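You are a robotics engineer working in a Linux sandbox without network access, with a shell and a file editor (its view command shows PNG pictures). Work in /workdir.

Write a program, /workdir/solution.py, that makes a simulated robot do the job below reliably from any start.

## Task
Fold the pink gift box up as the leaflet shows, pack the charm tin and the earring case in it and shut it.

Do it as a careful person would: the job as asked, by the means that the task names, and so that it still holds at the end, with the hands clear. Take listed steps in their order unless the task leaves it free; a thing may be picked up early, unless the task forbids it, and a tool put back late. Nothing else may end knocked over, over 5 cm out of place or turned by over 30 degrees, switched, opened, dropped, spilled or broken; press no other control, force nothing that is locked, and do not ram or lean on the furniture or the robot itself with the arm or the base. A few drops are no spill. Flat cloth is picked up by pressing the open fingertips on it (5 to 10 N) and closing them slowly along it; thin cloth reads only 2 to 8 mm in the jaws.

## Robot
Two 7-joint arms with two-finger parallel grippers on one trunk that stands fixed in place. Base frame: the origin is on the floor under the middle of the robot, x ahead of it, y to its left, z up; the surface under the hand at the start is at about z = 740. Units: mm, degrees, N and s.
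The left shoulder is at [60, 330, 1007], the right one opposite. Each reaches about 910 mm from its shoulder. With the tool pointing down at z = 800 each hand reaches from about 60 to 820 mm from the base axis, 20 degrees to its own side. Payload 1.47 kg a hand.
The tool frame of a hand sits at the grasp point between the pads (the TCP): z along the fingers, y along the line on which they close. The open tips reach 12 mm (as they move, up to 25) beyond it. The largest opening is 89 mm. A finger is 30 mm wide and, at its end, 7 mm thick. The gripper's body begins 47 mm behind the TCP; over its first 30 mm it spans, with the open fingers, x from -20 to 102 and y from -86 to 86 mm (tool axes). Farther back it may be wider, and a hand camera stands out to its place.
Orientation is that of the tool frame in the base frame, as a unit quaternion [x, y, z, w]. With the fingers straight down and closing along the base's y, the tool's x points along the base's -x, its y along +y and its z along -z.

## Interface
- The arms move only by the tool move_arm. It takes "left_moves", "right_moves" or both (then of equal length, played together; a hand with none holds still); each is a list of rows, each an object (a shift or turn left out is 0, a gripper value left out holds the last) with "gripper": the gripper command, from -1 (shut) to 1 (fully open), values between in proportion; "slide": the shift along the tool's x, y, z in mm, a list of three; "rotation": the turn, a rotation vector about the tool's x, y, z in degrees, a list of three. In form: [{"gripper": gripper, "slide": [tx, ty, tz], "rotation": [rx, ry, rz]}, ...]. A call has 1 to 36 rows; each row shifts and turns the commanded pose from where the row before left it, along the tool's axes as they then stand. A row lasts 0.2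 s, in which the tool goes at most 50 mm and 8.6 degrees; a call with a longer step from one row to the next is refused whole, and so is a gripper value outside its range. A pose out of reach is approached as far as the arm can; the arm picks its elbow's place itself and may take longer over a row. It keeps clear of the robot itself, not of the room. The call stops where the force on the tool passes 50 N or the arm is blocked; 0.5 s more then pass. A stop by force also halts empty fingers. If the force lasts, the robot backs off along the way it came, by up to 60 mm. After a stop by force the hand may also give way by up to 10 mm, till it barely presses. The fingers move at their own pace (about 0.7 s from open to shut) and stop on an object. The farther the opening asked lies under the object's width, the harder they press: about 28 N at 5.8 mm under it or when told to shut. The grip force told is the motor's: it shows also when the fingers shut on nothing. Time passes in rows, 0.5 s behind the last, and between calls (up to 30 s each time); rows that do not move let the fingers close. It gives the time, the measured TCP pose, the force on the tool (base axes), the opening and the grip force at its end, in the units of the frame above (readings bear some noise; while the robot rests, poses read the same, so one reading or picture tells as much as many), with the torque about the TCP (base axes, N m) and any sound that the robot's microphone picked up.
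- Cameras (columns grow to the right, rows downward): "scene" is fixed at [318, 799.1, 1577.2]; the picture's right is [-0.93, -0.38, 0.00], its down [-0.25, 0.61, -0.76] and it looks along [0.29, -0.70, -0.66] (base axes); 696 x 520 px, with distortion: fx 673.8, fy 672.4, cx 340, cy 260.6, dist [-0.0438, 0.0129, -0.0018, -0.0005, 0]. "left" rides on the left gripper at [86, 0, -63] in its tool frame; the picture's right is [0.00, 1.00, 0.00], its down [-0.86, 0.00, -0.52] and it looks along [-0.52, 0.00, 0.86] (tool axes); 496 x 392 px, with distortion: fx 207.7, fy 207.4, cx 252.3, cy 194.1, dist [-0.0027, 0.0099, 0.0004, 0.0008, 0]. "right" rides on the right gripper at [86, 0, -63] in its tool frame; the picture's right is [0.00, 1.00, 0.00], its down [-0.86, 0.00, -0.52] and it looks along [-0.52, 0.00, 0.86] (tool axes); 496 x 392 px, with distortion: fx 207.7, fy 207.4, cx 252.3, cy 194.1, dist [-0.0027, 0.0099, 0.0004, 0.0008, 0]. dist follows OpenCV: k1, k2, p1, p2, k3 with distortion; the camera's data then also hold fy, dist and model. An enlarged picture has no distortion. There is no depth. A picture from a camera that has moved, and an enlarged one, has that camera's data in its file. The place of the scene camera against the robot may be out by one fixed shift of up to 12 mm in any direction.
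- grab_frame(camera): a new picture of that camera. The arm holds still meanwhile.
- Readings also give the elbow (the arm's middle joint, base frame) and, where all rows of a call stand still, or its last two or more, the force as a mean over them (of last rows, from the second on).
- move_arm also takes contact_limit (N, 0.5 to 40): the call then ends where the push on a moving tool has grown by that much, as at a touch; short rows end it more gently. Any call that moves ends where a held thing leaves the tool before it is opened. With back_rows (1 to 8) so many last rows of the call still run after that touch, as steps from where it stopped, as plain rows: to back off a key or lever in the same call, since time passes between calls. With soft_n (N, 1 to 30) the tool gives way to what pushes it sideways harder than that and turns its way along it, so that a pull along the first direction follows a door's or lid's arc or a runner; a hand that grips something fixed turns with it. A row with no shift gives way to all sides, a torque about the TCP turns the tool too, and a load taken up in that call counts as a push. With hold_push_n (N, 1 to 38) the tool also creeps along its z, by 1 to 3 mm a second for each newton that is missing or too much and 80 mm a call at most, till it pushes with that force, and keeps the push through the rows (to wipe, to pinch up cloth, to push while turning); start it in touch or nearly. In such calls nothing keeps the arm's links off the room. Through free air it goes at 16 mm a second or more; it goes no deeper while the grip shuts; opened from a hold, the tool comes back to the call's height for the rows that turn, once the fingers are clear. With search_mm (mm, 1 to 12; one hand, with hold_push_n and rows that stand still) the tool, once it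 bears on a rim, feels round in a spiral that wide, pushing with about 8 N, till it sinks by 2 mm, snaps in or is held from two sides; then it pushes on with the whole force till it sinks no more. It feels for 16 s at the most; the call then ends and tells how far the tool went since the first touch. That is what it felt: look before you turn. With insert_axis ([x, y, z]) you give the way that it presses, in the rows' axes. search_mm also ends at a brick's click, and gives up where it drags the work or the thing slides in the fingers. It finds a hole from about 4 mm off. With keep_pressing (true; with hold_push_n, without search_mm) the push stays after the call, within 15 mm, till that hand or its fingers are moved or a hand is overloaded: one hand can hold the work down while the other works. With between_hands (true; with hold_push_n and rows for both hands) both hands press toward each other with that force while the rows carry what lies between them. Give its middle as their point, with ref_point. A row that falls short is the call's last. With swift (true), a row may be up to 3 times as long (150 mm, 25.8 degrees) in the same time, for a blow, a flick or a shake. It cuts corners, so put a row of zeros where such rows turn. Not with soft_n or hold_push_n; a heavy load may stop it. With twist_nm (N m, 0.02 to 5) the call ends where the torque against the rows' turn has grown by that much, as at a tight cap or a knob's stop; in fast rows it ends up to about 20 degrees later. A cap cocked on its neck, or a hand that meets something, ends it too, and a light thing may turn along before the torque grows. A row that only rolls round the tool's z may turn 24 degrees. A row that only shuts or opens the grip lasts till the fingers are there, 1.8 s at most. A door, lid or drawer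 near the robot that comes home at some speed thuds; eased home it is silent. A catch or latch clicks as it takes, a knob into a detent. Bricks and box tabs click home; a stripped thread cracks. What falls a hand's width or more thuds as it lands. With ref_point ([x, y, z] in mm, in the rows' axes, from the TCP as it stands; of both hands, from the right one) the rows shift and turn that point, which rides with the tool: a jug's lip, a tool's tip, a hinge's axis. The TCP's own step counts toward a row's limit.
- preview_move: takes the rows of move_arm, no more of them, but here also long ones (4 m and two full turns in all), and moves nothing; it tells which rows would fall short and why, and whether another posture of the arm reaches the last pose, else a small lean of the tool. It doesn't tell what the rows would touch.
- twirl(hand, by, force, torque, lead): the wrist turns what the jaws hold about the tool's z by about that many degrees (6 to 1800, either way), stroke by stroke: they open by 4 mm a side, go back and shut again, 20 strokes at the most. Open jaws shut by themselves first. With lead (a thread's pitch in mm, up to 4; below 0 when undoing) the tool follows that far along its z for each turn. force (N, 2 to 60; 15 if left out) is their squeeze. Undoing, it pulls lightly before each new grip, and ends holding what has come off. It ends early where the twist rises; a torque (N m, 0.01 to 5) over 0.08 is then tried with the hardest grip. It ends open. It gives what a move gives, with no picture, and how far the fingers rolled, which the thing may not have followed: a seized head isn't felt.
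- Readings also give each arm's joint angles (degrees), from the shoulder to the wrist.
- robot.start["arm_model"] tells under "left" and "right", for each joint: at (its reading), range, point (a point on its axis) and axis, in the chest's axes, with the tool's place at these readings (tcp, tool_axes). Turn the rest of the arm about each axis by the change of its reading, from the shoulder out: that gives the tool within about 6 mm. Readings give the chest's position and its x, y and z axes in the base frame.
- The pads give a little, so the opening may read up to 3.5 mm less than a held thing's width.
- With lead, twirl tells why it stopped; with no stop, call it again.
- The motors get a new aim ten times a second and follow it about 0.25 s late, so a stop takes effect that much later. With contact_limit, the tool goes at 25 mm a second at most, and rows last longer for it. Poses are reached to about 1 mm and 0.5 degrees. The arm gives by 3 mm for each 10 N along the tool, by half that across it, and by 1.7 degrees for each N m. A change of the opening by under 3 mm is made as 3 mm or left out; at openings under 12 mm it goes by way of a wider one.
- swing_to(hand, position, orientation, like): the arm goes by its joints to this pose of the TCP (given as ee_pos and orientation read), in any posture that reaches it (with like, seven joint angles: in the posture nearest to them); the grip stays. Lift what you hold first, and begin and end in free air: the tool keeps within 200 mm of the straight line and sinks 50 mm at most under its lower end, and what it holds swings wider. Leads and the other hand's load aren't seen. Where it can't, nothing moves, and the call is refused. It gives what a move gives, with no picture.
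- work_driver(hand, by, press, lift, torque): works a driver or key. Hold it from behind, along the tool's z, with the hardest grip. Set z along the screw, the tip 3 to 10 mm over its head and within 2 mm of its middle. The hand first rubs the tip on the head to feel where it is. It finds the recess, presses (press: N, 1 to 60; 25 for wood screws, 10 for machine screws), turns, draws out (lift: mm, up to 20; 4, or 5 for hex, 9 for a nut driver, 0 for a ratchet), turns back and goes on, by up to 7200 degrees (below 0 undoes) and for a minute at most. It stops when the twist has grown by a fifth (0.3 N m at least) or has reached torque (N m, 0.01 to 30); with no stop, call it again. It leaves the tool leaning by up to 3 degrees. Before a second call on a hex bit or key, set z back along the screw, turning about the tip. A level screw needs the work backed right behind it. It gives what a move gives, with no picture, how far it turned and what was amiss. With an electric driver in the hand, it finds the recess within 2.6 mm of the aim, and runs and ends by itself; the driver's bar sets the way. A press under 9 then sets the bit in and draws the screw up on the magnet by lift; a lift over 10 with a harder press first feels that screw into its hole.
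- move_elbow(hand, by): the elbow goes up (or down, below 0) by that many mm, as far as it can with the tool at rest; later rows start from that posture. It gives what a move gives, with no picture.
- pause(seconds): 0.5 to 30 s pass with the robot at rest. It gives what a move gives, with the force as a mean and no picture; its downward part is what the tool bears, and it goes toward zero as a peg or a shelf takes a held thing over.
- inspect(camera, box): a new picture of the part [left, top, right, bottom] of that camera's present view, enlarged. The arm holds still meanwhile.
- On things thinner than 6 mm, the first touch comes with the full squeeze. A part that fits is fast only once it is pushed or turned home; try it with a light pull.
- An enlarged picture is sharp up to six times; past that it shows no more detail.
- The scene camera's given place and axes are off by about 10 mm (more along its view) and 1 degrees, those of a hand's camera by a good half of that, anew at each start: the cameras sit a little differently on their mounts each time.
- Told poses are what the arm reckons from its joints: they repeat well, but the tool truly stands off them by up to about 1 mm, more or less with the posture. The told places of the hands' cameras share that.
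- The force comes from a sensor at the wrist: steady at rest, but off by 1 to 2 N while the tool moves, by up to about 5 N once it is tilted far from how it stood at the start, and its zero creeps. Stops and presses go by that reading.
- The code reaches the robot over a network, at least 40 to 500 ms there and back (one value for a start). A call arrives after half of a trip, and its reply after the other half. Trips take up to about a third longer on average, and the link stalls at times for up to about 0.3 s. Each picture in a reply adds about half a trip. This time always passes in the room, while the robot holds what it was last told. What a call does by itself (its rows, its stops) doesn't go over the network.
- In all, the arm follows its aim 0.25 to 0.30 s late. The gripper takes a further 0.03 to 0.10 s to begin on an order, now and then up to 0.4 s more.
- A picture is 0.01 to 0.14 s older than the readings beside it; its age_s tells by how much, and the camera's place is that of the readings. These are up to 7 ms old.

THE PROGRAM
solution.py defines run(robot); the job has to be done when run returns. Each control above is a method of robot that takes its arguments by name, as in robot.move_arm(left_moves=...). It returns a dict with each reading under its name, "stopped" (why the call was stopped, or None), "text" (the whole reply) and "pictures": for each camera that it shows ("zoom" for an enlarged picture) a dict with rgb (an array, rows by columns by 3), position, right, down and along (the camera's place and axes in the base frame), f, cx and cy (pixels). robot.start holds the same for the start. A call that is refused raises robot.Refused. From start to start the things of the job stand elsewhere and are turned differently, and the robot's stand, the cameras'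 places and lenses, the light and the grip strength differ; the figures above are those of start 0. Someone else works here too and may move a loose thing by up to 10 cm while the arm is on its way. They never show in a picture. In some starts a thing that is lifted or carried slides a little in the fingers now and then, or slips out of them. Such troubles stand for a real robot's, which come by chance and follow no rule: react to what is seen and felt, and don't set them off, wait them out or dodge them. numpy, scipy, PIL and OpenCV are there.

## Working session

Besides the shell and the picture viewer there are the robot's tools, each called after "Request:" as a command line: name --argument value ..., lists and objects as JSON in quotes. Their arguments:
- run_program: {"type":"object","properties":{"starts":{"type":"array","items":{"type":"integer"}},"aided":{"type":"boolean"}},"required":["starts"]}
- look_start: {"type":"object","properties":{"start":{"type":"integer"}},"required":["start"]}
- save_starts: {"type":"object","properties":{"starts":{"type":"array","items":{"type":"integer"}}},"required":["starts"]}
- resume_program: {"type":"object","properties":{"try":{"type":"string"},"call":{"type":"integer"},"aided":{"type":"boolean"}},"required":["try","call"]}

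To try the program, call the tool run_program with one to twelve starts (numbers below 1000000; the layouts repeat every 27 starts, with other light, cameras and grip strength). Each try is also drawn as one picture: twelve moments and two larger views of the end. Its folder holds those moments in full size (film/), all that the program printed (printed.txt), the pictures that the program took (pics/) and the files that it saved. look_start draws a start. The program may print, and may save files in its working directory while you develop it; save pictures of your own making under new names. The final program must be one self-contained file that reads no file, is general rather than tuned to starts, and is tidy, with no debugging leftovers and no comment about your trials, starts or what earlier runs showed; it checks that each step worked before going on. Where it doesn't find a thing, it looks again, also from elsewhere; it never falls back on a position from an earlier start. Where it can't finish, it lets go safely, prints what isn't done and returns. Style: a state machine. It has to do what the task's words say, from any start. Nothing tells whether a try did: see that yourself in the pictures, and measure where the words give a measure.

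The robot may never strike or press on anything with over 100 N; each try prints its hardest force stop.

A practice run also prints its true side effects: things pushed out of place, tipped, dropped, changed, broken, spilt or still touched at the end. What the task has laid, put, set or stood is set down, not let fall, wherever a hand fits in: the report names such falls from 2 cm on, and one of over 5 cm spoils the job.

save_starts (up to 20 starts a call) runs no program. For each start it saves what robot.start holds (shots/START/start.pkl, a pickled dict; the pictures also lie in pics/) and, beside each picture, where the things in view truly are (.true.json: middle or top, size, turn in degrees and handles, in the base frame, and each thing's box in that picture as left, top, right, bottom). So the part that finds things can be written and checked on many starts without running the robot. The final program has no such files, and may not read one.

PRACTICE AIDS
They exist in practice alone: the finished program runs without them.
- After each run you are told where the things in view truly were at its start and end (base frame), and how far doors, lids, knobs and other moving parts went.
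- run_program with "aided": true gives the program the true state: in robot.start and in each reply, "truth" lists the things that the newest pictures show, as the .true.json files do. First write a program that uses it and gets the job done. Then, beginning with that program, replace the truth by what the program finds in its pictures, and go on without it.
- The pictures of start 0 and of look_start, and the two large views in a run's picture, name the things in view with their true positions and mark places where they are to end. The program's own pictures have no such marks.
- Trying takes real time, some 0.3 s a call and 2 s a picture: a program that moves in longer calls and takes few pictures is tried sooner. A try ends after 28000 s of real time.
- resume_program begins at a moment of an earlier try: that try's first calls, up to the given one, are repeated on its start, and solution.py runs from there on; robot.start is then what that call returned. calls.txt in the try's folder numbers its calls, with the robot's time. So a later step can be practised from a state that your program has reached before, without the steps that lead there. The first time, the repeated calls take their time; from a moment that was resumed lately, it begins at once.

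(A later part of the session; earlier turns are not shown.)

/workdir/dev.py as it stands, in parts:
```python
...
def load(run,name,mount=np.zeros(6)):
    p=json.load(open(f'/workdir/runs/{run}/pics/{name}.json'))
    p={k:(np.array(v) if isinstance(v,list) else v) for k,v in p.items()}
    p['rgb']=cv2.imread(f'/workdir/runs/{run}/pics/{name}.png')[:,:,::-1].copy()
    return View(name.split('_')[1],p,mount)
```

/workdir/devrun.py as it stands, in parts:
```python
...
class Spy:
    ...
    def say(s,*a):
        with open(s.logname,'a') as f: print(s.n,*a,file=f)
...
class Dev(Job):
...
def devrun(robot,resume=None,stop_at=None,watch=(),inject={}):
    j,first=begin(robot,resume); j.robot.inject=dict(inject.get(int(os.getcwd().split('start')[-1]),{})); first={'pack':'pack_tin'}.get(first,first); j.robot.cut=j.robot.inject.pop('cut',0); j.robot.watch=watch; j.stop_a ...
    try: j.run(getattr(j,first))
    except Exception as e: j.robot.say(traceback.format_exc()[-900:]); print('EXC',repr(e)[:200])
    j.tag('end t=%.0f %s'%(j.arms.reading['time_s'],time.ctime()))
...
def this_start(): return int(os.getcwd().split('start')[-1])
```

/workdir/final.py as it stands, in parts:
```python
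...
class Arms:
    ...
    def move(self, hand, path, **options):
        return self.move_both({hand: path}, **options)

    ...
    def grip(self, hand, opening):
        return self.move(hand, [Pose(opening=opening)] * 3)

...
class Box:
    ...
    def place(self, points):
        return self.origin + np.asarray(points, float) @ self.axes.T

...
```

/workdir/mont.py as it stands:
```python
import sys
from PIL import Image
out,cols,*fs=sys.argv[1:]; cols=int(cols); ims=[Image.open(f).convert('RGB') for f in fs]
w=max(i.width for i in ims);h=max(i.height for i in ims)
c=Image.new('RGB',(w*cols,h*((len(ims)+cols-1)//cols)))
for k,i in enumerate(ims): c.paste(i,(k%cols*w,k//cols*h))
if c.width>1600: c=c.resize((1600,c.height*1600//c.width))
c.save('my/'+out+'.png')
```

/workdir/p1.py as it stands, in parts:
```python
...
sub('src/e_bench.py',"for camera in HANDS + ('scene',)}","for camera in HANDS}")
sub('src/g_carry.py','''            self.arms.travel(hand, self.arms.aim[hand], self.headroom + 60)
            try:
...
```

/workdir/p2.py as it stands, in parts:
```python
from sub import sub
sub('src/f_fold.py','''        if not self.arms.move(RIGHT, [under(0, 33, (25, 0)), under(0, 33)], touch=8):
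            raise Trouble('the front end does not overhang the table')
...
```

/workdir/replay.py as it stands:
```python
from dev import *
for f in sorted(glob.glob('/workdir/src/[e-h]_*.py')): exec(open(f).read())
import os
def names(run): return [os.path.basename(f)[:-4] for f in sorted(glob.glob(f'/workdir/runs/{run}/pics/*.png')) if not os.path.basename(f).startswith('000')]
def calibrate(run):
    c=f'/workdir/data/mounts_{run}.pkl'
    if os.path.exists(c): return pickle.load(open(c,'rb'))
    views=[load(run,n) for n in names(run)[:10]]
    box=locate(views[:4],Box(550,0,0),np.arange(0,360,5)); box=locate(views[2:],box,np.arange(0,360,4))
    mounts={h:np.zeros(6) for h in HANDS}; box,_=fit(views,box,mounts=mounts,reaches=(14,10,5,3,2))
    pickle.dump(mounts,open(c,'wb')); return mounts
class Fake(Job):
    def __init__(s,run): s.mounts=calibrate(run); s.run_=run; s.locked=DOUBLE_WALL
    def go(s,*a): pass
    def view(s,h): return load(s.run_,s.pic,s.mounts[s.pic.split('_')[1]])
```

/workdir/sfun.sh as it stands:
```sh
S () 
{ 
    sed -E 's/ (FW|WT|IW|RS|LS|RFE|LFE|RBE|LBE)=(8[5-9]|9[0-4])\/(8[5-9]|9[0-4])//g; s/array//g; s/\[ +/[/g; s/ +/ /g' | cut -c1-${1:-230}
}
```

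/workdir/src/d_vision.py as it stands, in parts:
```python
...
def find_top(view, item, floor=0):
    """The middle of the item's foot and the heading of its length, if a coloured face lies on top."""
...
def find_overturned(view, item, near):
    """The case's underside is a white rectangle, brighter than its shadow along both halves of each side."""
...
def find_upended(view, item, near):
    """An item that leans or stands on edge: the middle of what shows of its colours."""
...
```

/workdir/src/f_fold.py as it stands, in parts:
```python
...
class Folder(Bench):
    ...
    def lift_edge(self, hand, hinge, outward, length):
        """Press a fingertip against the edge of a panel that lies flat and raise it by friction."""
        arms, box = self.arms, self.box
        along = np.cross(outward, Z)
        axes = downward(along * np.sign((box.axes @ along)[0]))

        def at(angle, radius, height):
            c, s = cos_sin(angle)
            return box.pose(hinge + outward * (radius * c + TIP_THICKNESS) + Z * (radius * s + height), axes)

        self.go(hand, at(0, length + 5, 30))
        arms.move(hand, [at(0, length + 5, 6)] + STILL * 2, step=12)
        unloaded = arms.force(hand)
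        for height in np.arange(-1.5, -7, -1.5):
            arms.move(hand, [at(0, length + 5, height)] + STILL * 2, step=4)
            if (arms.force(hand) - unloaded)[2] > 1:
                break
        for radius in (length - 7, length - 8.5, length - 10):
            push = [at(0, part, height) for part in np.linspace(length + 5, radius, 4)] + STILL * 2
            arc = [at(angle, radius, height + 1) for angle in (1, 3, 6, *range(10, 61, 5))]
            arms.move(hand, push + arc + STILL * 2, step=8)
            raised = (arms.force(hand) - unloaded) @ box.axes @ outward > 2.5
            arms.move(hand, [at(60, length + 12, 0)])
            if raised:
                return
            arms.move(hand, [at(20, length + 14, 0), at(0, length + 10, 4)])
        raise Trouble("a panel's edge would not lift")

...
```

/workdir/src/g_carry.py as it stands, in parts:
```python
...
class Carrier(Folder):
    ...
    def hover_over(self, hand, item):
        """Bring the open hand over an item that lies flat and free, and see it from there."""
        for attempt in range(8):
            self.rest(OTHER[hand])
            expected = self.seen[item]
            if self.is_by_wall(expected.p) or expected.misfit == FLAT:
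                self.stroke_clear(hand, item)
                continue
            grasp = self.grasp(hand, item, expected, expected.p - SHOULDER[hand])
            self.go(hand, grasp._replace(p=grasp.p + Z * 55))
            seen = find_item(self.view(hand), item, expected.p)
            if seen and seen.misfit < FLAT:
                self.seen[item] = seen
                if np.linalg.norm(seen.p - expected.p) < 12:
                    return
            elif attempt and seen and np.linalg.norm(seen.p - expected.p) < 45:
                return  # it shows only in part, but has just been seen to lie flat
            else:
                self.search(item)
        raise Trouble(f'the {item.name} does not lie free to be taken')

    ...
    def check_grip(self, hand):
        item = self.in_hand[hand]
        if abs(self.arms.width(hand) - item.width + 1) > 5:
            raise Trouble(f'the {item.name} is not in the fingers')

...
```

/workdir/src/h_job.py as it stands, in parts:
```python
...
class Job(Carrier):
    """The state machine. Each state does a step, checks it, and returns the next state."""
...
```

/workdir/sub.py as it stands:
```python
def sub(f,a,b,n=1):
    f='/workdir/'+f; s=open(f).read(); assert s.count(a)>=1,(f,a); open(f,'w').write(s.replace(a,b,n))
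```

```bash
cd /workdir; . ./sfun.sh; echo "--- 113"; sed -n '/== pack_tin/,$p' logs/113.txt | sed -E 's/\| true.*//' | S 220 | head -40; echo "--- 112"; grep -n -B8 -A6 'passed its limit\|stop stopped in row 3' logs/112.txt | S 260 | head -40
```

```text
--- 113
324 == pack_tin -> pack_case 
331 take[('charm', ([543.9, -21.8]), 1.5, [546.0, -22.0, 751.0]), ('earri', ([505.2, -379.5]), 3.9, [506.0, -381.0, 749.0])] r[1.8 -358. 3.6] F[-0.6 -0.2 -0.3] oF[0. 0.5 0.3] w45.2 
335 offset_in_hand[-0.4 0. 0. ] r[-30.8 -141.8 67.9] F[-0.4 -0.2 -0.9] oF[-0.1 0.5 0.1] w45.2 
336 !! DROP earring case (-31, -88)
338 pack_case TROUBLE the earring case is not in the fingers 
343 look 0.87 
347 search[('charm', ([543.9, -21.8]), 1.5, [546.0, -22.0, 751.0]), ('earri', ([474.6, -161.6]), 0, [475.0, -162.0, 748.0])] 
347 recover 
351 search[('charm', ([543.9, -21.8]), 1.5, [546.0, -22.0, 751.0]), ('earri', ([474.6, -161.6]), 0, [475.0, -162.0, 748.0])] 
355 search[('charm', ([543.9, -21.8]), 1.5, [546.0, -22.0, 751.0]), ('earri', ([474.6, -161.6]), 0, [475.0, -162.0, 748.0])] 
359 search[('charm', ([543.9, -21.8]), 1.5, [546.0, -22.0, 751.0]), ('earri', ([474.6, -161.6]), 0, [475.0, -162.0, 748.0])] 
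363 search[('charm', ([543.9, -21.8]), 1.5, [546.0, -22.0, 751.0]), ('earri', ([474.6, -161.6]), 0, [475.0, -162.0, 748.0])] 
367 search[('charm', ([543.9, -21.8]), 1.5, [546.0, -22.0, 751.0]), ('earri', ([474.6, -161.6]), 0, [475.0, -162.0, 748.0])] 
371 search[('charm', ([543.9, -21.8]), 1.5, [546.0, -22.0, 751.0]), ('earri', ([474.6, -161.6]), 0, [475.0, -162.0, 748.0])] 
375 search[('charm', ([543.9, -21.8]), 1.5, [546.0, -22.0, 751.0]), ('earri', ([474.6, -161.6]), 0, [475.0, -162.0, 748.0])] 
379 search[('charm', ([543.9, -21.8]), 1.5, [546.0, -22.0, 751.0]), ('earri', ([474.6, -161.6]), 0, [475.0, -162.0, 748.0])] 
379 take TROUBLE the earring case does not lie free to be taken 
379 pack_case TROUBLE the earring case does not lie free to be taken 
384 look 0.88 
384 recover 
390 search[('charm', ([543.9, -21.8]), 1.5, [546.0, -22.0, 751.0]), ('earri', ([474.6, -161.6]), 0, [475.0, -162.0, 748.0])] 
394 search[('charm', ([543.9, -21.8]), 1.5, [546.0, -22.0, 751.0]), ('earri', ([474.6, -161.6]), 0, [475.0, -162.0, 748.0])] 
398 search[('charm', ([543.9, -21.8]), 1.5, [546.0, -22.0, 751.0]), ('earri', ([474.6, -161.6]), 0, [475.0, -162.0, 748.0])] 
402 search[('charm', ([543.9, -21.8]), 1.5, [546.0, -22.0, 751.0]), ('earri', ([474.6, -161.6]), 0, [475.0, -162.0, 748.0])] 
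406 search[('charm', ([543.9, -21.8]), 1.5, [546.0, -22.0, 751.0]), ('earri', ([474.6, -161.6]), 0, [475.0, -162.0, 748.0])] 
410 search[('charm', ([543.9, -21.8]), 1.5, [546.0, -22.0, 751.0]), ('earri', ([474.6, -160.6]), 0, [475.0, -162.0, 748.0])] 
414 search[('charm', ([543.9, -21.8]), 1.5, [546.0, -22.0, 751.0]), ('earri', ([474.6, -161.6]), 0, [475.0, -162.0, 748.0])] 
418 search[('charm', ([543.9, -21.8]), 1.5, [546.0, -22.0, 751.0]), ('earri', ([474.6, -161.6]), 0, [475.0, -162.0, 748.0])] 
418 take TROUBLE the earring case does not lie free to be taken 
418 pack_case TROUBLE the earring case does not lie free to be taken 
423 look 0.90 
423 recover 
429 search[('charm', ([543.9, -21.8]), 1.5, [546.0, -22.0, 751.0]), ('earri', ([474.6, -161.6]), 0, [475.0, -162.0, 748.0])] 
433 search[('charm', ([543.9, -21.8]), 1.5, [546.0, -22.0, 751.0]), ('earri', ([474.6, -161.6]), 0, [475.0, -162.0, 748.0])] 
437 search[('charm', ([543.9, -21.8]), 1.5, [546.0, -22.0, 751.0]), ('earri', ([474.6, -161.6]), 0, [475.0, -162.0, 748.0])] 
441 search[('charm', ([543.9, -21.8]), 1.5, [546.0, -22.0, 751.0]), ('earri', ([474.6, -161.6]), 0, [475.0, -162.0, 748.0])] 
445 search[('charm', ([543.9, -21.8]), 1.5, [546.0, -22.0, 751.0]), ('earri', ([474.6, -161.6]), 0, [475.0, -162.0, 748.0])] 
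449 search[('charm', ([543.9, -21.8]), 1.5, [546.0, -22.0, 751.0]), ('earri', ([474.6, -161.6]), 0, [475.0, -162.0, 748.0])] 
453 search[('charm', ([543.9, -21.8]), 1.5, [546.0, -22.0, 751.0]), ('earri', ([474.6, -161.6]), 0, [475.0, -162.0, 748.0])] 
457 search[('charm', ([543.9, -21.8]), 1.5, [546.0, -22.0, 751.0]), ('earri', ([474.6, -161.6]), 0, [475.0, -162.0, 748.0])] 
--- 112
49-164 == roll_front_wall -> fold_wings | true [451.0, 1.0, 742.0] -92.0 err[-1.7 1. ] -0.3
50-169 press r[125.6 149.5 190.9] F[0.2 0.9 0.6] oF[-0.5 -1.9 23.2] w0.0 | true [452.0, 1.0, 742.0] -92.0 err[-1.7 -0. ] -0.3
51-170 look 0.94 | true [452.0, 1.0, 742.0] -92.0 err[-1.8 -0.3] -0.2
52-175 lift_edge r[110.4 193.4 47.1] F[0.3 0.3 0.5] oF[-1.2 -1.7 23.5] w0.0 | true [452.0, 1.0, 742.0] -92.0 err[-1.8 -0.3] -0.2 RW=22/0
53-178 sweep r[112.7 193.7 28.6] F[0.2 0.3 0.6] oF[-1.3 -1.5 23. ] w0.0 | true [452.0, 1.0, 742.0] -92.0 err[-1.8 -0.3] -0.2 RW=90/0
54-180 look 0.89 | true [452.0, 1.0, 742.0] -92.0 err[-2. 0.2] 0.0 RW=90/78
55-185 press r[36.3 188.9 6.9] F[1.8 -2.3 23.3] oF[-0.5 0.1 0.4] w0.0 | true [451.0, 1.0, 742.0] -92.0 err[-2. 1.2] 0.0 RW=90/78
56-186 look 0.95 | true [451.0, 1.0, 742.0] -92.0 err[-2.4 0.3] 0.0 RW=90/78
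57:193 stop stopped in row 3 (left hand): the force on the tool passed i
58:193 lift_edge TROUBLE the arm was stopped: stopped in row 3 (left hand): the force on the tool passed its limit at 50 N (the readings are from after the stop); the commanded pose is now the measured one | true [451.0, 1.0, 742.0] -92.0 err[-2.4 0.3] 0.0 RW=
59:193 fold_wings TROUBLE the arm was stopped: stopped in row 3 (left hand): the force on the tool passed its limit at 50 N (the readings are from after the stop); the commanded pose is now the measured one | true [451.0, 1.0, 742.0] -92.0 err[-2.4 0.3] 0.0 RW
60-201 look 0.87 | true [451.0, 1.0, 742.0] -92.0 err[-1.6 -0.1] 0.3 RW=90/90 LW=0/5
61-201 recover | true [451.0, 1.0, 742.0] -92.0 err[-1.6 -0.1] 0.3 RW=90/90 LW=0/5
62-206 press r[34.8 187. 6.7] F[1.2 -2.7 23.9] oF[-0.4 0.1 0.5] w0.0 | true [451.0, 1.0, 742.0] -92.0 err[-1.6 -0.1] 0.3 RW=90/90 LW=0/5
63-207 look 0.88 | true [451.0, 1.0, 742.0] -92.0 err[-2.4 1. ] 0.1 RW=90/89 LS=89/83 LW=0/3
64-216 lift_edge l[-111.9 193.4 48.2] F[0.3 0.2 -0.3] oF[1. -1.6 23.1] w0.0 | true [452.0, 2.0, 742.0] -92.0 err[-1.4 0. ] 0.1 RW=90/89 LS=89/83 LW=20/3
65-219 sweep l[-112.9 193.6 29.6] F[0.3 -0.1 -0.1] oF[0.8 -1.9 23.4] w0.0 | true [452.0, 2.0, 742.0] -92.0 err[-1.4 0. ] 0.1 RW=90/89 LS=89/83 LW=90/3
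--
132-405 look 0.96 | true [502.0, -24.0, 741.0] 0.0 err[2. 1.6] 0.2 BW=34/37 LID=4/3 F=61/62 RW=90/93 LW=89/91
133-405 == pack_case -> check_contents | true [502.0, -24.0, 741.0] 0.0 err[2. 1.6] 0.2 BW=34/37 LID=4/3 F=61/62 RW=90/93 LW=89/91
134-409 search[('charm', ([536.7, -19.7]), 1.6, [536.0, -22.0, 751.0]), ('earri', ([471.9, -20.5]), 2.6, [474.0, -21.0, 751.0])] | true [502.0, -24.0, 741.0] 0.0 err[2. 1.6] 0.2 BW=34/37 LID=4/3 F=61/62 RW=90/93 LW=89/91
135-411 search[('charm', ([536.7, -19.7]), 1.6, [536.0, -22.0, 751.0]), ('earri', ([475.7, -19.6]), 0.3, [474.0, -21.0, 751.0])] | true [502.0, -24.0, 741.0] 0.0 err[2. 1.6] 0.2 BW=34/37 LID=4/3 F=61/62 RW=90/93 LW=89/91
136-411 == check_contents -> shut_lid | true [502.0, -24.0, 741.0] 0.0 err[2. 1.6] 0.2 BW=34/37 LID=4/3 F=61/62 RW=90/93 LW=89/91
137-416 press r[-1.9 -71.7 51. ] F[-4.8 -0.8 22.7] oF[-0.1 0.4 0.3] w0.0 | true [502.0, -24.0, 741.0] 0.0 err[2. 1.6] 0.2 BW=34/37 LID=4/3 F=61/62 RW=90/93 LW=89/91
138-417 look 0.96 | true [502.0, -24.0, 741.0] 0.0 err[1.3 1.3] 0.2 BW=34/35 LID=4/3 F=61/59 RW=90/91 LW=89/89
139-420 lower_lid l[-0.2 44.5 61.9] F[-1.2 0.5 0.8] oF[-2. -1.2 21.1] w64.9 | true [503.0, -24.0, 741.0] 0.0 err[0.3 1.3] 0.2 BW=90/35 LID=57/3 F=61/59 RW=90/91 LW=89/89
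140:423 stop stopped in row 3 (left hand): the held thing left the tool; 
141-427 tuck_flap l[-0.4 45.1 104.1] F[-0.5 -0.1 -0.3] oF[-0.2 -0.2 -0.1] w62.3 | true [503.0, -26.0, 741.0] 1.0 err[0.3 3.3] -0.8 BW=87/35 LID=92/3 F=88/59 RW=90/91 LW=89/89
142-431 look 0.88 | true [503.0, -26.0, 741.0] 1.0 err[-2. 0.5] -0.1 BW=87/87 LID=92/91 F=88/87 RW=90/91 RBE=89/84 LW=89/91
143-433 press_lid_flush l[0.6 -35.5 53. ] F[0.7 -0.8 1.6] oF[-0.6 0.3 0.4] w0.0 | true [503.0, -26.0, 741.0] 1.0 err[-2. 0.5] -0.1 BW=88/87 LID=93/91 F=87/87 RW=90/91 RBE=89/84 LW=89/91
144-435 look 0.88 | true [503.0, -26.0, 741.0] 1.0 err[-2.1 0.5] -0.1 BW=88/88 LID=93/92 F=87/87 RW=90/91 RBE=90/83 LW=89/92
145-437 == shut_lid -> END | true [503.0, -26.0, 741.0] 1.0 err[-2.1 0.5] -0.1 BW=88/88 LID=93/92 F=87/87 RW=90/91 RBE=90/83 LW=89/92
146-437 end t=907 Mon Dec 28 00:42:57 2026 | true [503.0, -26.0, 741.0] 1.0 err[-2.1 0.5] -0.1 BW=88/88 LID=93/92 F=87/87 RW=90/91 RBE=90/83 LW=89/92
```

```bash
cd /workdir; . ./sfun.sh; for n in 120 123 119 118 117 113; do echo "--- $n $(head -1 logs/$n.txt)"; sed -n '/EAR OFFSET/,/held/p' logs/$n.txt | sed -E 's/ (RFE|LFE|FW|WT|IW)=[-0-9]+\/[-0-9]+//g; s/ oF\[[^]]*\]//' | S 200; done; ls runs/075_start5; grep -rl "let fall" runs --include=*.txt | head
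```

```text
--- 120 0 /workdir/runs/075_start0 Mon Dec 28 00:19:14 2026
168 !! EAR OFFSET 10
171 bear_on_back_ears l[-0.2 62. 35.5] F[2.4 0.7 7.2] w76.9 | true [496.0, 0.0, 741.0] -87.0 err[13.1 0.1] -0.7 RS=92/74 LS=88/74
175 look 0.95 | true [495.0, 2.0, 741.0] -87.0 err[0.8 1.1] -0.4 RS=74/72 LS=73/74
178 bear_on_back_ears l[-2.1 64. 36.9] F[-0.1 0.5 10.1] w77.5 | true [495.0, 2.0, 741.0] -87.0 err[0.8 1.1] -0.4 RS=92/72 LS=92/74
179 held l[-2.1 64. 36.9] F[-0.1 0.5 10.1] w77.5 | true [495.0, 2.0, 741.0] -87.0 err[0.8 1.1] -0.4 RS=92/72 LS=92/74
--- 123 0 /workdir/runs/075_start13 Mon Dec 28 00:19:20 2026
121 !! EAR OFFSET 11
124 bear_on_back_ears l[-1.3 64.7 34.1] F[1.2 0.2 5.3] w77.2 | true [444.0, 1.0, 741.0] -88.0 err[12.3 1. ] -0.7 RS=92/72 LS=73/73 LBE=95/91
128 look 0.92 | true [444.0, 2.0, 742.0] -89.0 err[1.1 0.7] 0.5 RS=73/72 LS=69/69
131 bear_on_back_ears l[-3.4 66.1 39.1] F[-2.7 -0.6 13.7] w78.8 | true [444.0, 2.0, 741.0] -88.0 err[1.1 0.7] -0.5 RS=92/72 LS=92/69
132 held l[-3.4 66.1 39.1] F[-2.7 -0.6 13.7] w78.8 | true [444.0, 2.0, 741.0] -88.0 err[1.1 0.7] -0.5 RS=92/72 LS=92/69
--- 119 0 /workdir/runs/075_start16 Mon Dec 28 00:18:44 2026
173 !! EAR OFFSET 9
176 bear_on_back_ears l[1.4 64.5 36.5] F[1.5 -0.6 9. ] w78.5 | true [449.0, -3.0, 741.0] -87.0 err[9.1 0.1] 0.3 RS=92/73 LS=92/73
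178 stop stopped in row 5 (left hand): the held thing left the tool; 
--- 118 0 /workdir/runs/075_start24 Mon Dec 28 00:18:44 2026
136 !! EAR OFFSET 12
139 bear_on_back_ears l[-0.5 63.3 35.1] F[2.2 0.5 6.2] w78.0 | true [445.0, 10.0, 741.0] -93.0 err[15.4 1.5] -0.4 RS=92/73 LS=88/74
143 look 0.91 | true [445.0, 10.0, 741.0] -93.0 err[0.5 0.8] 0.1 RS=73/72 LS=73/73
146 bear_on_back_ears l[-3.4 65.5 39.2] F[-1.2 -0.8 12.7] w79.6 | true [445.0, 10.0, 742.0] -93.0 err[0.5 0.8] 0.1 RS=92/72 LS=92/73
147 held l[-3.4 65.5 39.2] F[-1.2 -0.8 12.7] w79.6 | true [445.0, 10.0, 742.0] -93.0 err[0.5 0.8] 0.1 RS=92/72 LS=92/73
--- 117 0 /workdir/runs/075_start20 Mon Dec 28 00:18:40 2026
156 !! EAR OFFSET -13
159 bear_on_back_ears l[-3.5 64. 33.5] F[-2. 0.2 4.7] w78.0 | true [434.0, -5.0, 741.0] -90.0 err[-18.2 -0.3] -0.3 RS=70/72 LS=92/72
163 look 0.89 | true [434.0, -5.0, 741.0] -90.0 err[-0.7 -0.5] -0.4 RS=70/69 LS=71/72
166 bear_on_back_ears l[-2. 64.5 35.2] F[-1.4 0.7 7.2] w76.8 | true [434.0, -5.0, 741.0] -90.0 err[-0.7 -0.5] -0.4 RS=91/69 LS=92/72
167 held l[-2. 64.5 35.2] F[-1.4 0.7 7.2] w76.8 | true [434.0, -5.0, 741.0] -90.0 err[-0.7 -0.5] -0.4 RS=91/69 LS=92/72
--- 113 0 /workdir/runs/075_start5 Mon Dec 28 00:18:05 2026
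145 !! EAR OFFSET 10
148 bear_on_back_ears l[-0.1 65.1 36.5] F[0.3 -0.1 9.4] w77.9 | true [443.0, -1.0, 741.0] -90.0 err[10.2 -0.2] 0.2 RS=92/73 LS=92/73
150 stop stopped in row 5 (left hand): the held thing left the tool; 
calls.txt
film
film.png
pics
printed.txt
solution.py
```

```bash
cd /workdir; cat > t32.py <<'E'
from replay import *
run='075_start5'; m=calibrate(run); ns=names(run)[-6:]
for n in ns:
    v=load(run,n,m[n.split('_')[1]]); near=np.array([474.6,-161.6,740])
    print(n,np.round(v.eye),find_top(v,CASE),find_overturned(v,CASE,near),find_upended(v,CASE,near))
os.system('python mont.py c11d 2 '+' '.join(f'runs/{run}/pics/{n}.png' for n in ns[-2:]))
E
python t32.py; . ./sfun.sh; for n in 121 120 122 112 118; do echo "--- $n $(head -1 logs/$n.txt)"; sed -n '/== raise_back_wall/,/== pack_tin/p' logs/$n.txt | grep -E 'DROP|search|stroke\[|set_down' | sed -E "s/\| true.*//; s/ (l|r)\[.*//; s/, \('earri.*//; s/\('earri[^)]*\)[^)]*\), //" | S 120; done
```

```text
582_right [ 567. -160.  893.] None None Sighting(p=array([ 523.98, -161.45,  740.  ]), heading=90.05845293775201, misfit=12.0)
584_right [ 520. -160. 1090.] None Sighting(p=array([ 474.6, -161.6,  740. ]), heading=0, misfit=0) None
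586_right [ 567. -160.  893.] None None Sighting(p=array([ 523.81, -161.81,  740.  ]), heading=90.11395931243896, misfit=12.0)
588_right [ 519. -161. 1090.] None Sighting(p=array([ 474.6, -161.6,  740. ]), heading=0, misfit=0) None
590_right [ 568. -160.  893.] None None Sighting(p=array([ 524.27, -161.63,  740.  ]), heading=89.93872833251953, misfit=12.0)
592_right [ 520. -161. 1090.] None Sighting(p=array([ 474.6, -161.6,  740. ]), heading=0, misfit=0) None
--- 121 0 /workdir/runs/075_start3 Mon Dec 28 00:19:15 2026
248 !! DROP charm tin (85, 3)
257 search[('charm', ([644.5, -18.2]), 6.1, [645.0, -18.0, 748.0])
261 stroke[('charm', ([666.1, -18.1]), inf, [662.0, 36.0, 748.0])
263 search[('charm', ([661.2, 36.7]), 6.9, [662.0, 36.0, 748.0])
274 !! DROP charm tin (80, 3)
285 search[('charm', ([573. , -16.8]), 12.0, [573.0, -18.0, 768.0])
295 stroke[('charm', ([542.3, -20.3]), inf, [541.0, -21.0, 751.0])
301 search[('charm', ([540.9, -20.5]), 1.5, [541.0, -21.0, 751.0])
--- 120 0 /workdir/runs/075_start0 Mon Dec 28 00:19:14 2026
287 !! DROP charm tin (62, 3)
296 search[('charm', ([521.7, -19.9]), 4.0, [522.0, -20.0, 751.0])
306 stroke[('charm', ([541.5, -19.8]), inf, [541.0, -22.0, 751.0])
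312 search[('charm', ([541.4, -21.6]), 1.9, [541.0, -22.0, 751.0])
--- 122 0 /workdir/runs/075_start6 Mon Dec 28 00:19:19 2026
260 !! DROP charm tin (82, 3)
275 search[('charm', ([583. , -26.3]), 12.0, [586.0, -26.0, 801.0])] 
285 stroke[('charm', ([540.9, -22.5]), inf, [528.0, -25.0, 751.0])]
291 search[('charm', ([528.4, -26. ]), 3.8, [528.0, -25.0, 751.0])] 
301 stroke[('charm', ([544.8, -21.7]), inf, [546.0, -23.0, 751.0])]
307 search[('charm', ([546.8, -23.8]), 2.6, [546.0, -23.0, 751.0])] 
--- 112 0 /workdir/runs/075_start10 Mon Dec 28 00:18:02 2026
274 !! DROP charm tin (104, 3)
283 search[('charm', ([699.1, -18.8]), 4.9, [698.0, -20.0, 748.0])
294 set_down[('charm', ([687.1, 94.1]), inf, [687.0, 93.0, 748.0])
305 !! DROP charm tin (78, 3)
316 search[('charm', ([569.3, -18.9]), 12.0, [569.0, -21.0, 768.0])
326 stroke[('charm', ([540.8, -20.5]), inf, [536.0, -22.0, 751.0])
332 search[('charm', ([536.8, -19.3]), 2.7, [536.0, -22.0, 751.0])
--- 118 0 /workdir/runs/075_start24 Mon Dec 28 00:18:44 2026
261 !! DROP charm tin (72, 3)
274 search[('charm', ([562.3, -28.3]), 12.0, [562.0, -28.0, 768.0])] 
284 stroke[('charm', ([540.9, -21.8]), inf, [533.0, -27.0, 751.0])]
290 search[('charm', ([533.1, -27.3]), 3.5, [533.0, -27.0, 751.0])] 
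```

View /workdir/my/c11d.png

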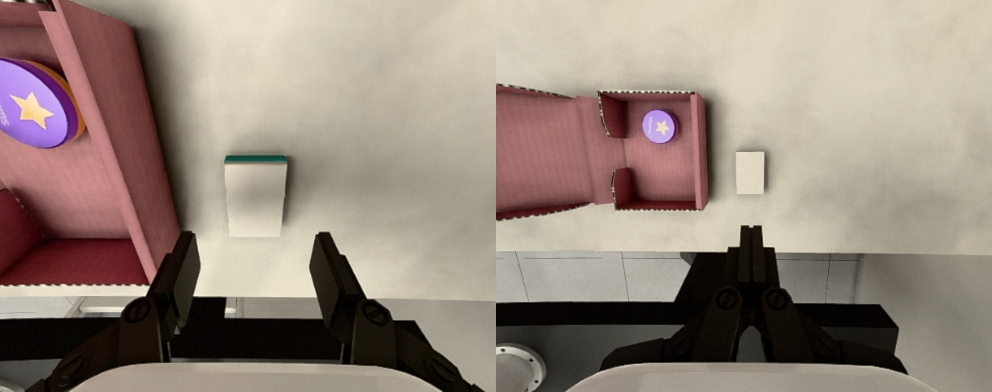

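```bash
cd /workdir; python - <<'E'
from sub import sub
sub('src/g_carry.py','''            elif attempt and seen and np.linalg.norm(seen.p - expected.p) < 45:
                return  # it shows only in part, but has just been seen to lie flat
''','''            elif attempt:
                return  # the hand shades it, but it has just been seen to lie flat
''')
E
. ./sfun.sh; echo "--- 114"; sed -n '/== raise_back_wall/,/== pack_tin/p' logs/114.txt | sed -E "s/\| true.*//; s/, \('earri[^)]*\)[^)]*\)//" | S 150; for n in 120 115 117; do echo "--- $n"; grep -B3 -A4 'clear_space TROUBLE' logs/$n.txt | sed -E "s/\| true.*//" | S 200; done; echo; sed -n '187,215p' runs/075_start10/calls.txt | cut -c1-200; grep -E '^(18[6-9]|19[0-4]) ' jl/112.txt; grep -c 'passed i' logs/*.txt | grep -v ':0' | tail -12
```

```text
--- 114
240 == raise_back_wall -> pack_tin 
247 take[('charm', ([505.4, 393.3]), 4.4, [506.0, 395.0, 749.0])] l[3.4 416.5 4.5] F[-0.4 0.4 -0.4] oF[0.8 1. -0.1] w50.0 
250 stop stopped in row 9 (left hand): the held thing left the tool; 
250 pack_tin TROUBLE the charm tin is not in the fingers 
251 stop stopped in row 3 (left hand): the held thing left the tool; 
256 look 0.94 
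258 search[('charm', ([668.8, 210.3]), 0.7, [669.0, 211.0, 748.0])] 
258 recover 
263 take[('charm', ([667.7, 210.4]), 4.1, [669.0, 212.0, 749.0])] l[165.8 232.8 3.3] F[-0.2 0.1 -0.4] oF[1. 1.1 -0.4] w50.0 
268 offset_in_hand[-2.1 -0. 0. ] l[165.4 0.6 68.6] F[-0.2 0.1 -1.2] oF[1.2 1. -0.4] w50.0 
269 !! DROP charm tin (95, 3)
271 pack_tin TROUBLE the charm tin is not in the fingers 
276 look 0.95 
278 search[('charm', ([672.8, -18.5]), 6.8, [673.0, -17.0, 748.0])] 
278 recover 
282 search[('charm', ([672.6, -18. ]), 7.6, [673.0, -17.0, 748.0])] 
291 stop stopped in row 7 (left hand): the force on the tool changed 
293 set_down[('charm', ([671.4, 52.1]), inf, [671.0, 53.0, 748.0])] l[170.3 73. 80.7] F[-0.1 0.2 -0.4] oF[1. 1. -0.3] w72.4 
298 take[('charm', ([671.6, 52.3]), 7.7, [671.0, 53.0, 748.0])] l[169.2 73.3 4.1] F[-0.1 0.3 -0.4] oF[1. 1. -0.3] w50.0 
303 offset_in_hand[0. -0. 0.] l[164.8 0.5 69.5] F[-0.2 0.3 -1. ] oF[1.2 1.1 -0.5] w50.0 
304 !! DROP charm tin (65, 3)
306 pack_tin TROUBLE the charm tin is not in the fingers 
311 look 0.94 
313 search[('charm', ([516.9, -18. ]), 2.8, [518.0, -18.0, 751.0])] 
313 recover 
318 press r[-0.8 -72.4 49.4] F[-3.7 -0.3 22.8] oF[-0. 0.1 -0.6] w0.0 
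319 look 0.94 
321 stop stopped in row 14 (left hand): the force on the tool changed
323 stroke[('charm', ([540.7, -18.5]), inf, [543.0, -20.0, 751.0])] l[36.6 2.7 76.8] F[-0.4 0.3 -0.6] oF[0.9 0.5 0.8] w0.0 
327 look 0.96 
329 search[('charm', ([541.9, -20.1]), 0.7, [543.0, -20.0, 751.0])] 
329 stroke_into_place 
329 == pack_tin -> pack_case 
--- 120
0 /workdir/runs/075_start0 Mon Dec 28 00:19:14 2026
26 == survey P1 494.0 [-0.2 0.1 -0.1 1.3 -1.8 4.4] [0.4 -0.2 0.2 3.6 0.6 10.9] -> clear_space 
31 take[('charm', ([753. , 351.2]), 2.2, [753.0, 349.0, 748.0]), ('earri', ([633.4, -216.9]), 3.8, [635.0, -217.0, 749.0])] r[-187.3 -141.7 4.6] F[0.2 0.4 0.4] oF[0.2 0.2 -0.1] w45.3 
32 clear_space TROUBLE the earring case is not in the fingers 
33 stop stopped in row 1 (right hand): the held thing left the tool;
38 look 1.00 
42 search[('charm', ([753. , 351.2]), 2.2, [753.0, 349.0, 748.0]), ('earri', ([636.4, -216.6]), 2.1, [637.0, -216.0, 748.0])] 
42 recover 
--- 115
0 /workdir/runs/075_start1 Mon Dec 28 00:18:06 2026
26 == survey P1 494.0 [-0.3 0.3 -0.2 1.3 2.6 7.3] [-0.1 -0.1 -0.2 -7.3 -0.2 -1.3] -> clear_space 
31 take TROUBLE the charm tin is not in the fingers 
31 clear_space TROUBLE the charm tin is not in the fingers 
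36 look 0.99 
38 search[('charm', ([643.4, 281.5]), 0.8, [643.0, 281.0, 748.0]), ('earri', ([656.9, -306.3]), 3.8, [655.0, -305.0, 748.0])] 
38 recover 
43 take[('charm', ([642.3, 281.5]), 4.6, [642.0, 283.0, 749.0]), ('earri', ([656.9, -306.3]), 3.8, [655.0, -305.0, 748.0])] l[-328.9 -48.8 2.4] F[-0.1 -0.2 0.4] oF[0.1 -0.1 -0.1] w50.2 
--- 117
0 /workdir/runs/075_start20 Mon Dec 28 00:18:40 2026
26 == survey P1 430.0 [-0.2 -0.2 -0.4 -0.3 0.8 13.9] [-0.2 -0.5 -0.2 3.6 3.7 -2.7] -> clear_space 
31 take TROUBLE the charm tin is not in the fingers 
31 clear_space TROUBLE the charm tin is not in the fingers 
36 look 0.99 
38 search[('charm', ([461.2, 223.6]), 1.4, [462.0, 223.0, 748.0]), ('earri', ([514.2, -326.2]), 3.2, [513.0, -324.0, 748.0])] 
38 recover 
43 take[('charm', ([460.7, 223.1]), 4.0, [463.0, 224.0, 749.0]), ('earri', ([514.2, -326.2]), 3.2, [513.0, -324.0, 748.0])] l[-216.7 -244.7 3.6] F[-0. -0.1 0.1] oF[0.2 -0. 0.1] w50.1 

187 412.0 s move_arm
188 413.4 s move_arm
189 414.7 s move_arm
190 419.7 s move_arm
191 420.6 s move_arm
192 422.3 s move_arm
193 423.3 s move_arm
194 426.0 s move_arm
195 428.0 s move_arm
196 429.6 s move_arm
197 432.3 s swing_to
198 433.6 s move_arm
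199 437.0 s swing_to
200 440.3 s move_arm
201 440.3 s grab_frame
202 443.2 s move_arm
203 447.1 s move_arm
204 450.5 s move_arm
205 452.7 s move_arm
206 454.2 s move_arm
207 454.3 s grab_frame
208 457.3 s move_arm
209 458.7 s move_arm
210 460.1 s move_arm
211 461.2 s move_arm
212 466.2 s move_arm
213 467.1 s move_arm
214 468.2 s move_arm
215 473.4 s move_arm
187 l -5 46 32 87 -27 56 32 | 303 323 1179 | go<lift_edge<fold_up
188 l -4 48 30 87 -28 53 33 | 309 321 1170 | lift_edge<fold_up<fold_wings
189 l -4 48 30 87 -28 52 33 | 311 321 1167 | lift_edge<fold_up<fold_wings
190 l -2 48 32 84 -28 57 35 | 307 310 1172 | lift_edge<fold_up<fold_wings
191 l -3 46 33 84 -27 58 34 | 301 316 1181 | lift_edge<fold_up<fold_wings
192 l -5 48 31 87 -28 53 33 | 310 325 1169 | lift_edge<fold_up<fold_wings
193 l -4 49 30 87 -29 52 33 | 311 323 1167 | lift_edge<fold_up<fold_wings
194 l -5 42 33 86 -25 60 31 | 291 324 1195 | withdraw<let_go<recover
logs/037.txt:4
logs/044.txt:2
logs/050.txt:2
logs/057.txt:2
logs/064.txt:2
logs/065.txt:2
logs/070.txt:2
logs/071.txt:2
logs/072.txt:2
logs/073.txt:2
logs/074.txt:2
logs/112.txt:3
```

```bash
cd /workdir; python - <<'E'
from sub import sub
sub('src/f_fold.py','''            arms.move(hand, [at(20, length + 14, 0), at(0, length + 10, 4)])
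''','''            arms.move(hand, [at(20, length + 14, 0), at(0, length + 10, 6)] + STILL)
            arms.move(hand, [at(0, length + 5, 4), at(0, length + 5, height)] + STILL * 2, step=2)
''')
E
cat > solution.py <<'E'
exec(open('/workdir/devrun.py').read())
DROPS={5:[-88],9:[-84],12:[-90],10:[-86]}
def run(robot):
    todo=[(-31,y) for y in DROPS[this_start()]]
    def carry_to(s,hand,point,height,axes=None):
        item=s.in_hand[hand]
        if height==66 and axes is not None and item is CASE and todo:
            at=todo.pop(0); Job.carry_to(s,hand,s.box.place((*at,0)),66,axes)
            s.robot.say('   !! DROP',item.name,at); s.arms.grip(hand,WIDE); s.arms.grip(hand,SHUT); s.check_grip(hand)
        return Job.carry_to(s,hand,point,height,axes)
    Dev.carry_to=carry_to
    devrun(robot)
E
```

```text
(no output)
```

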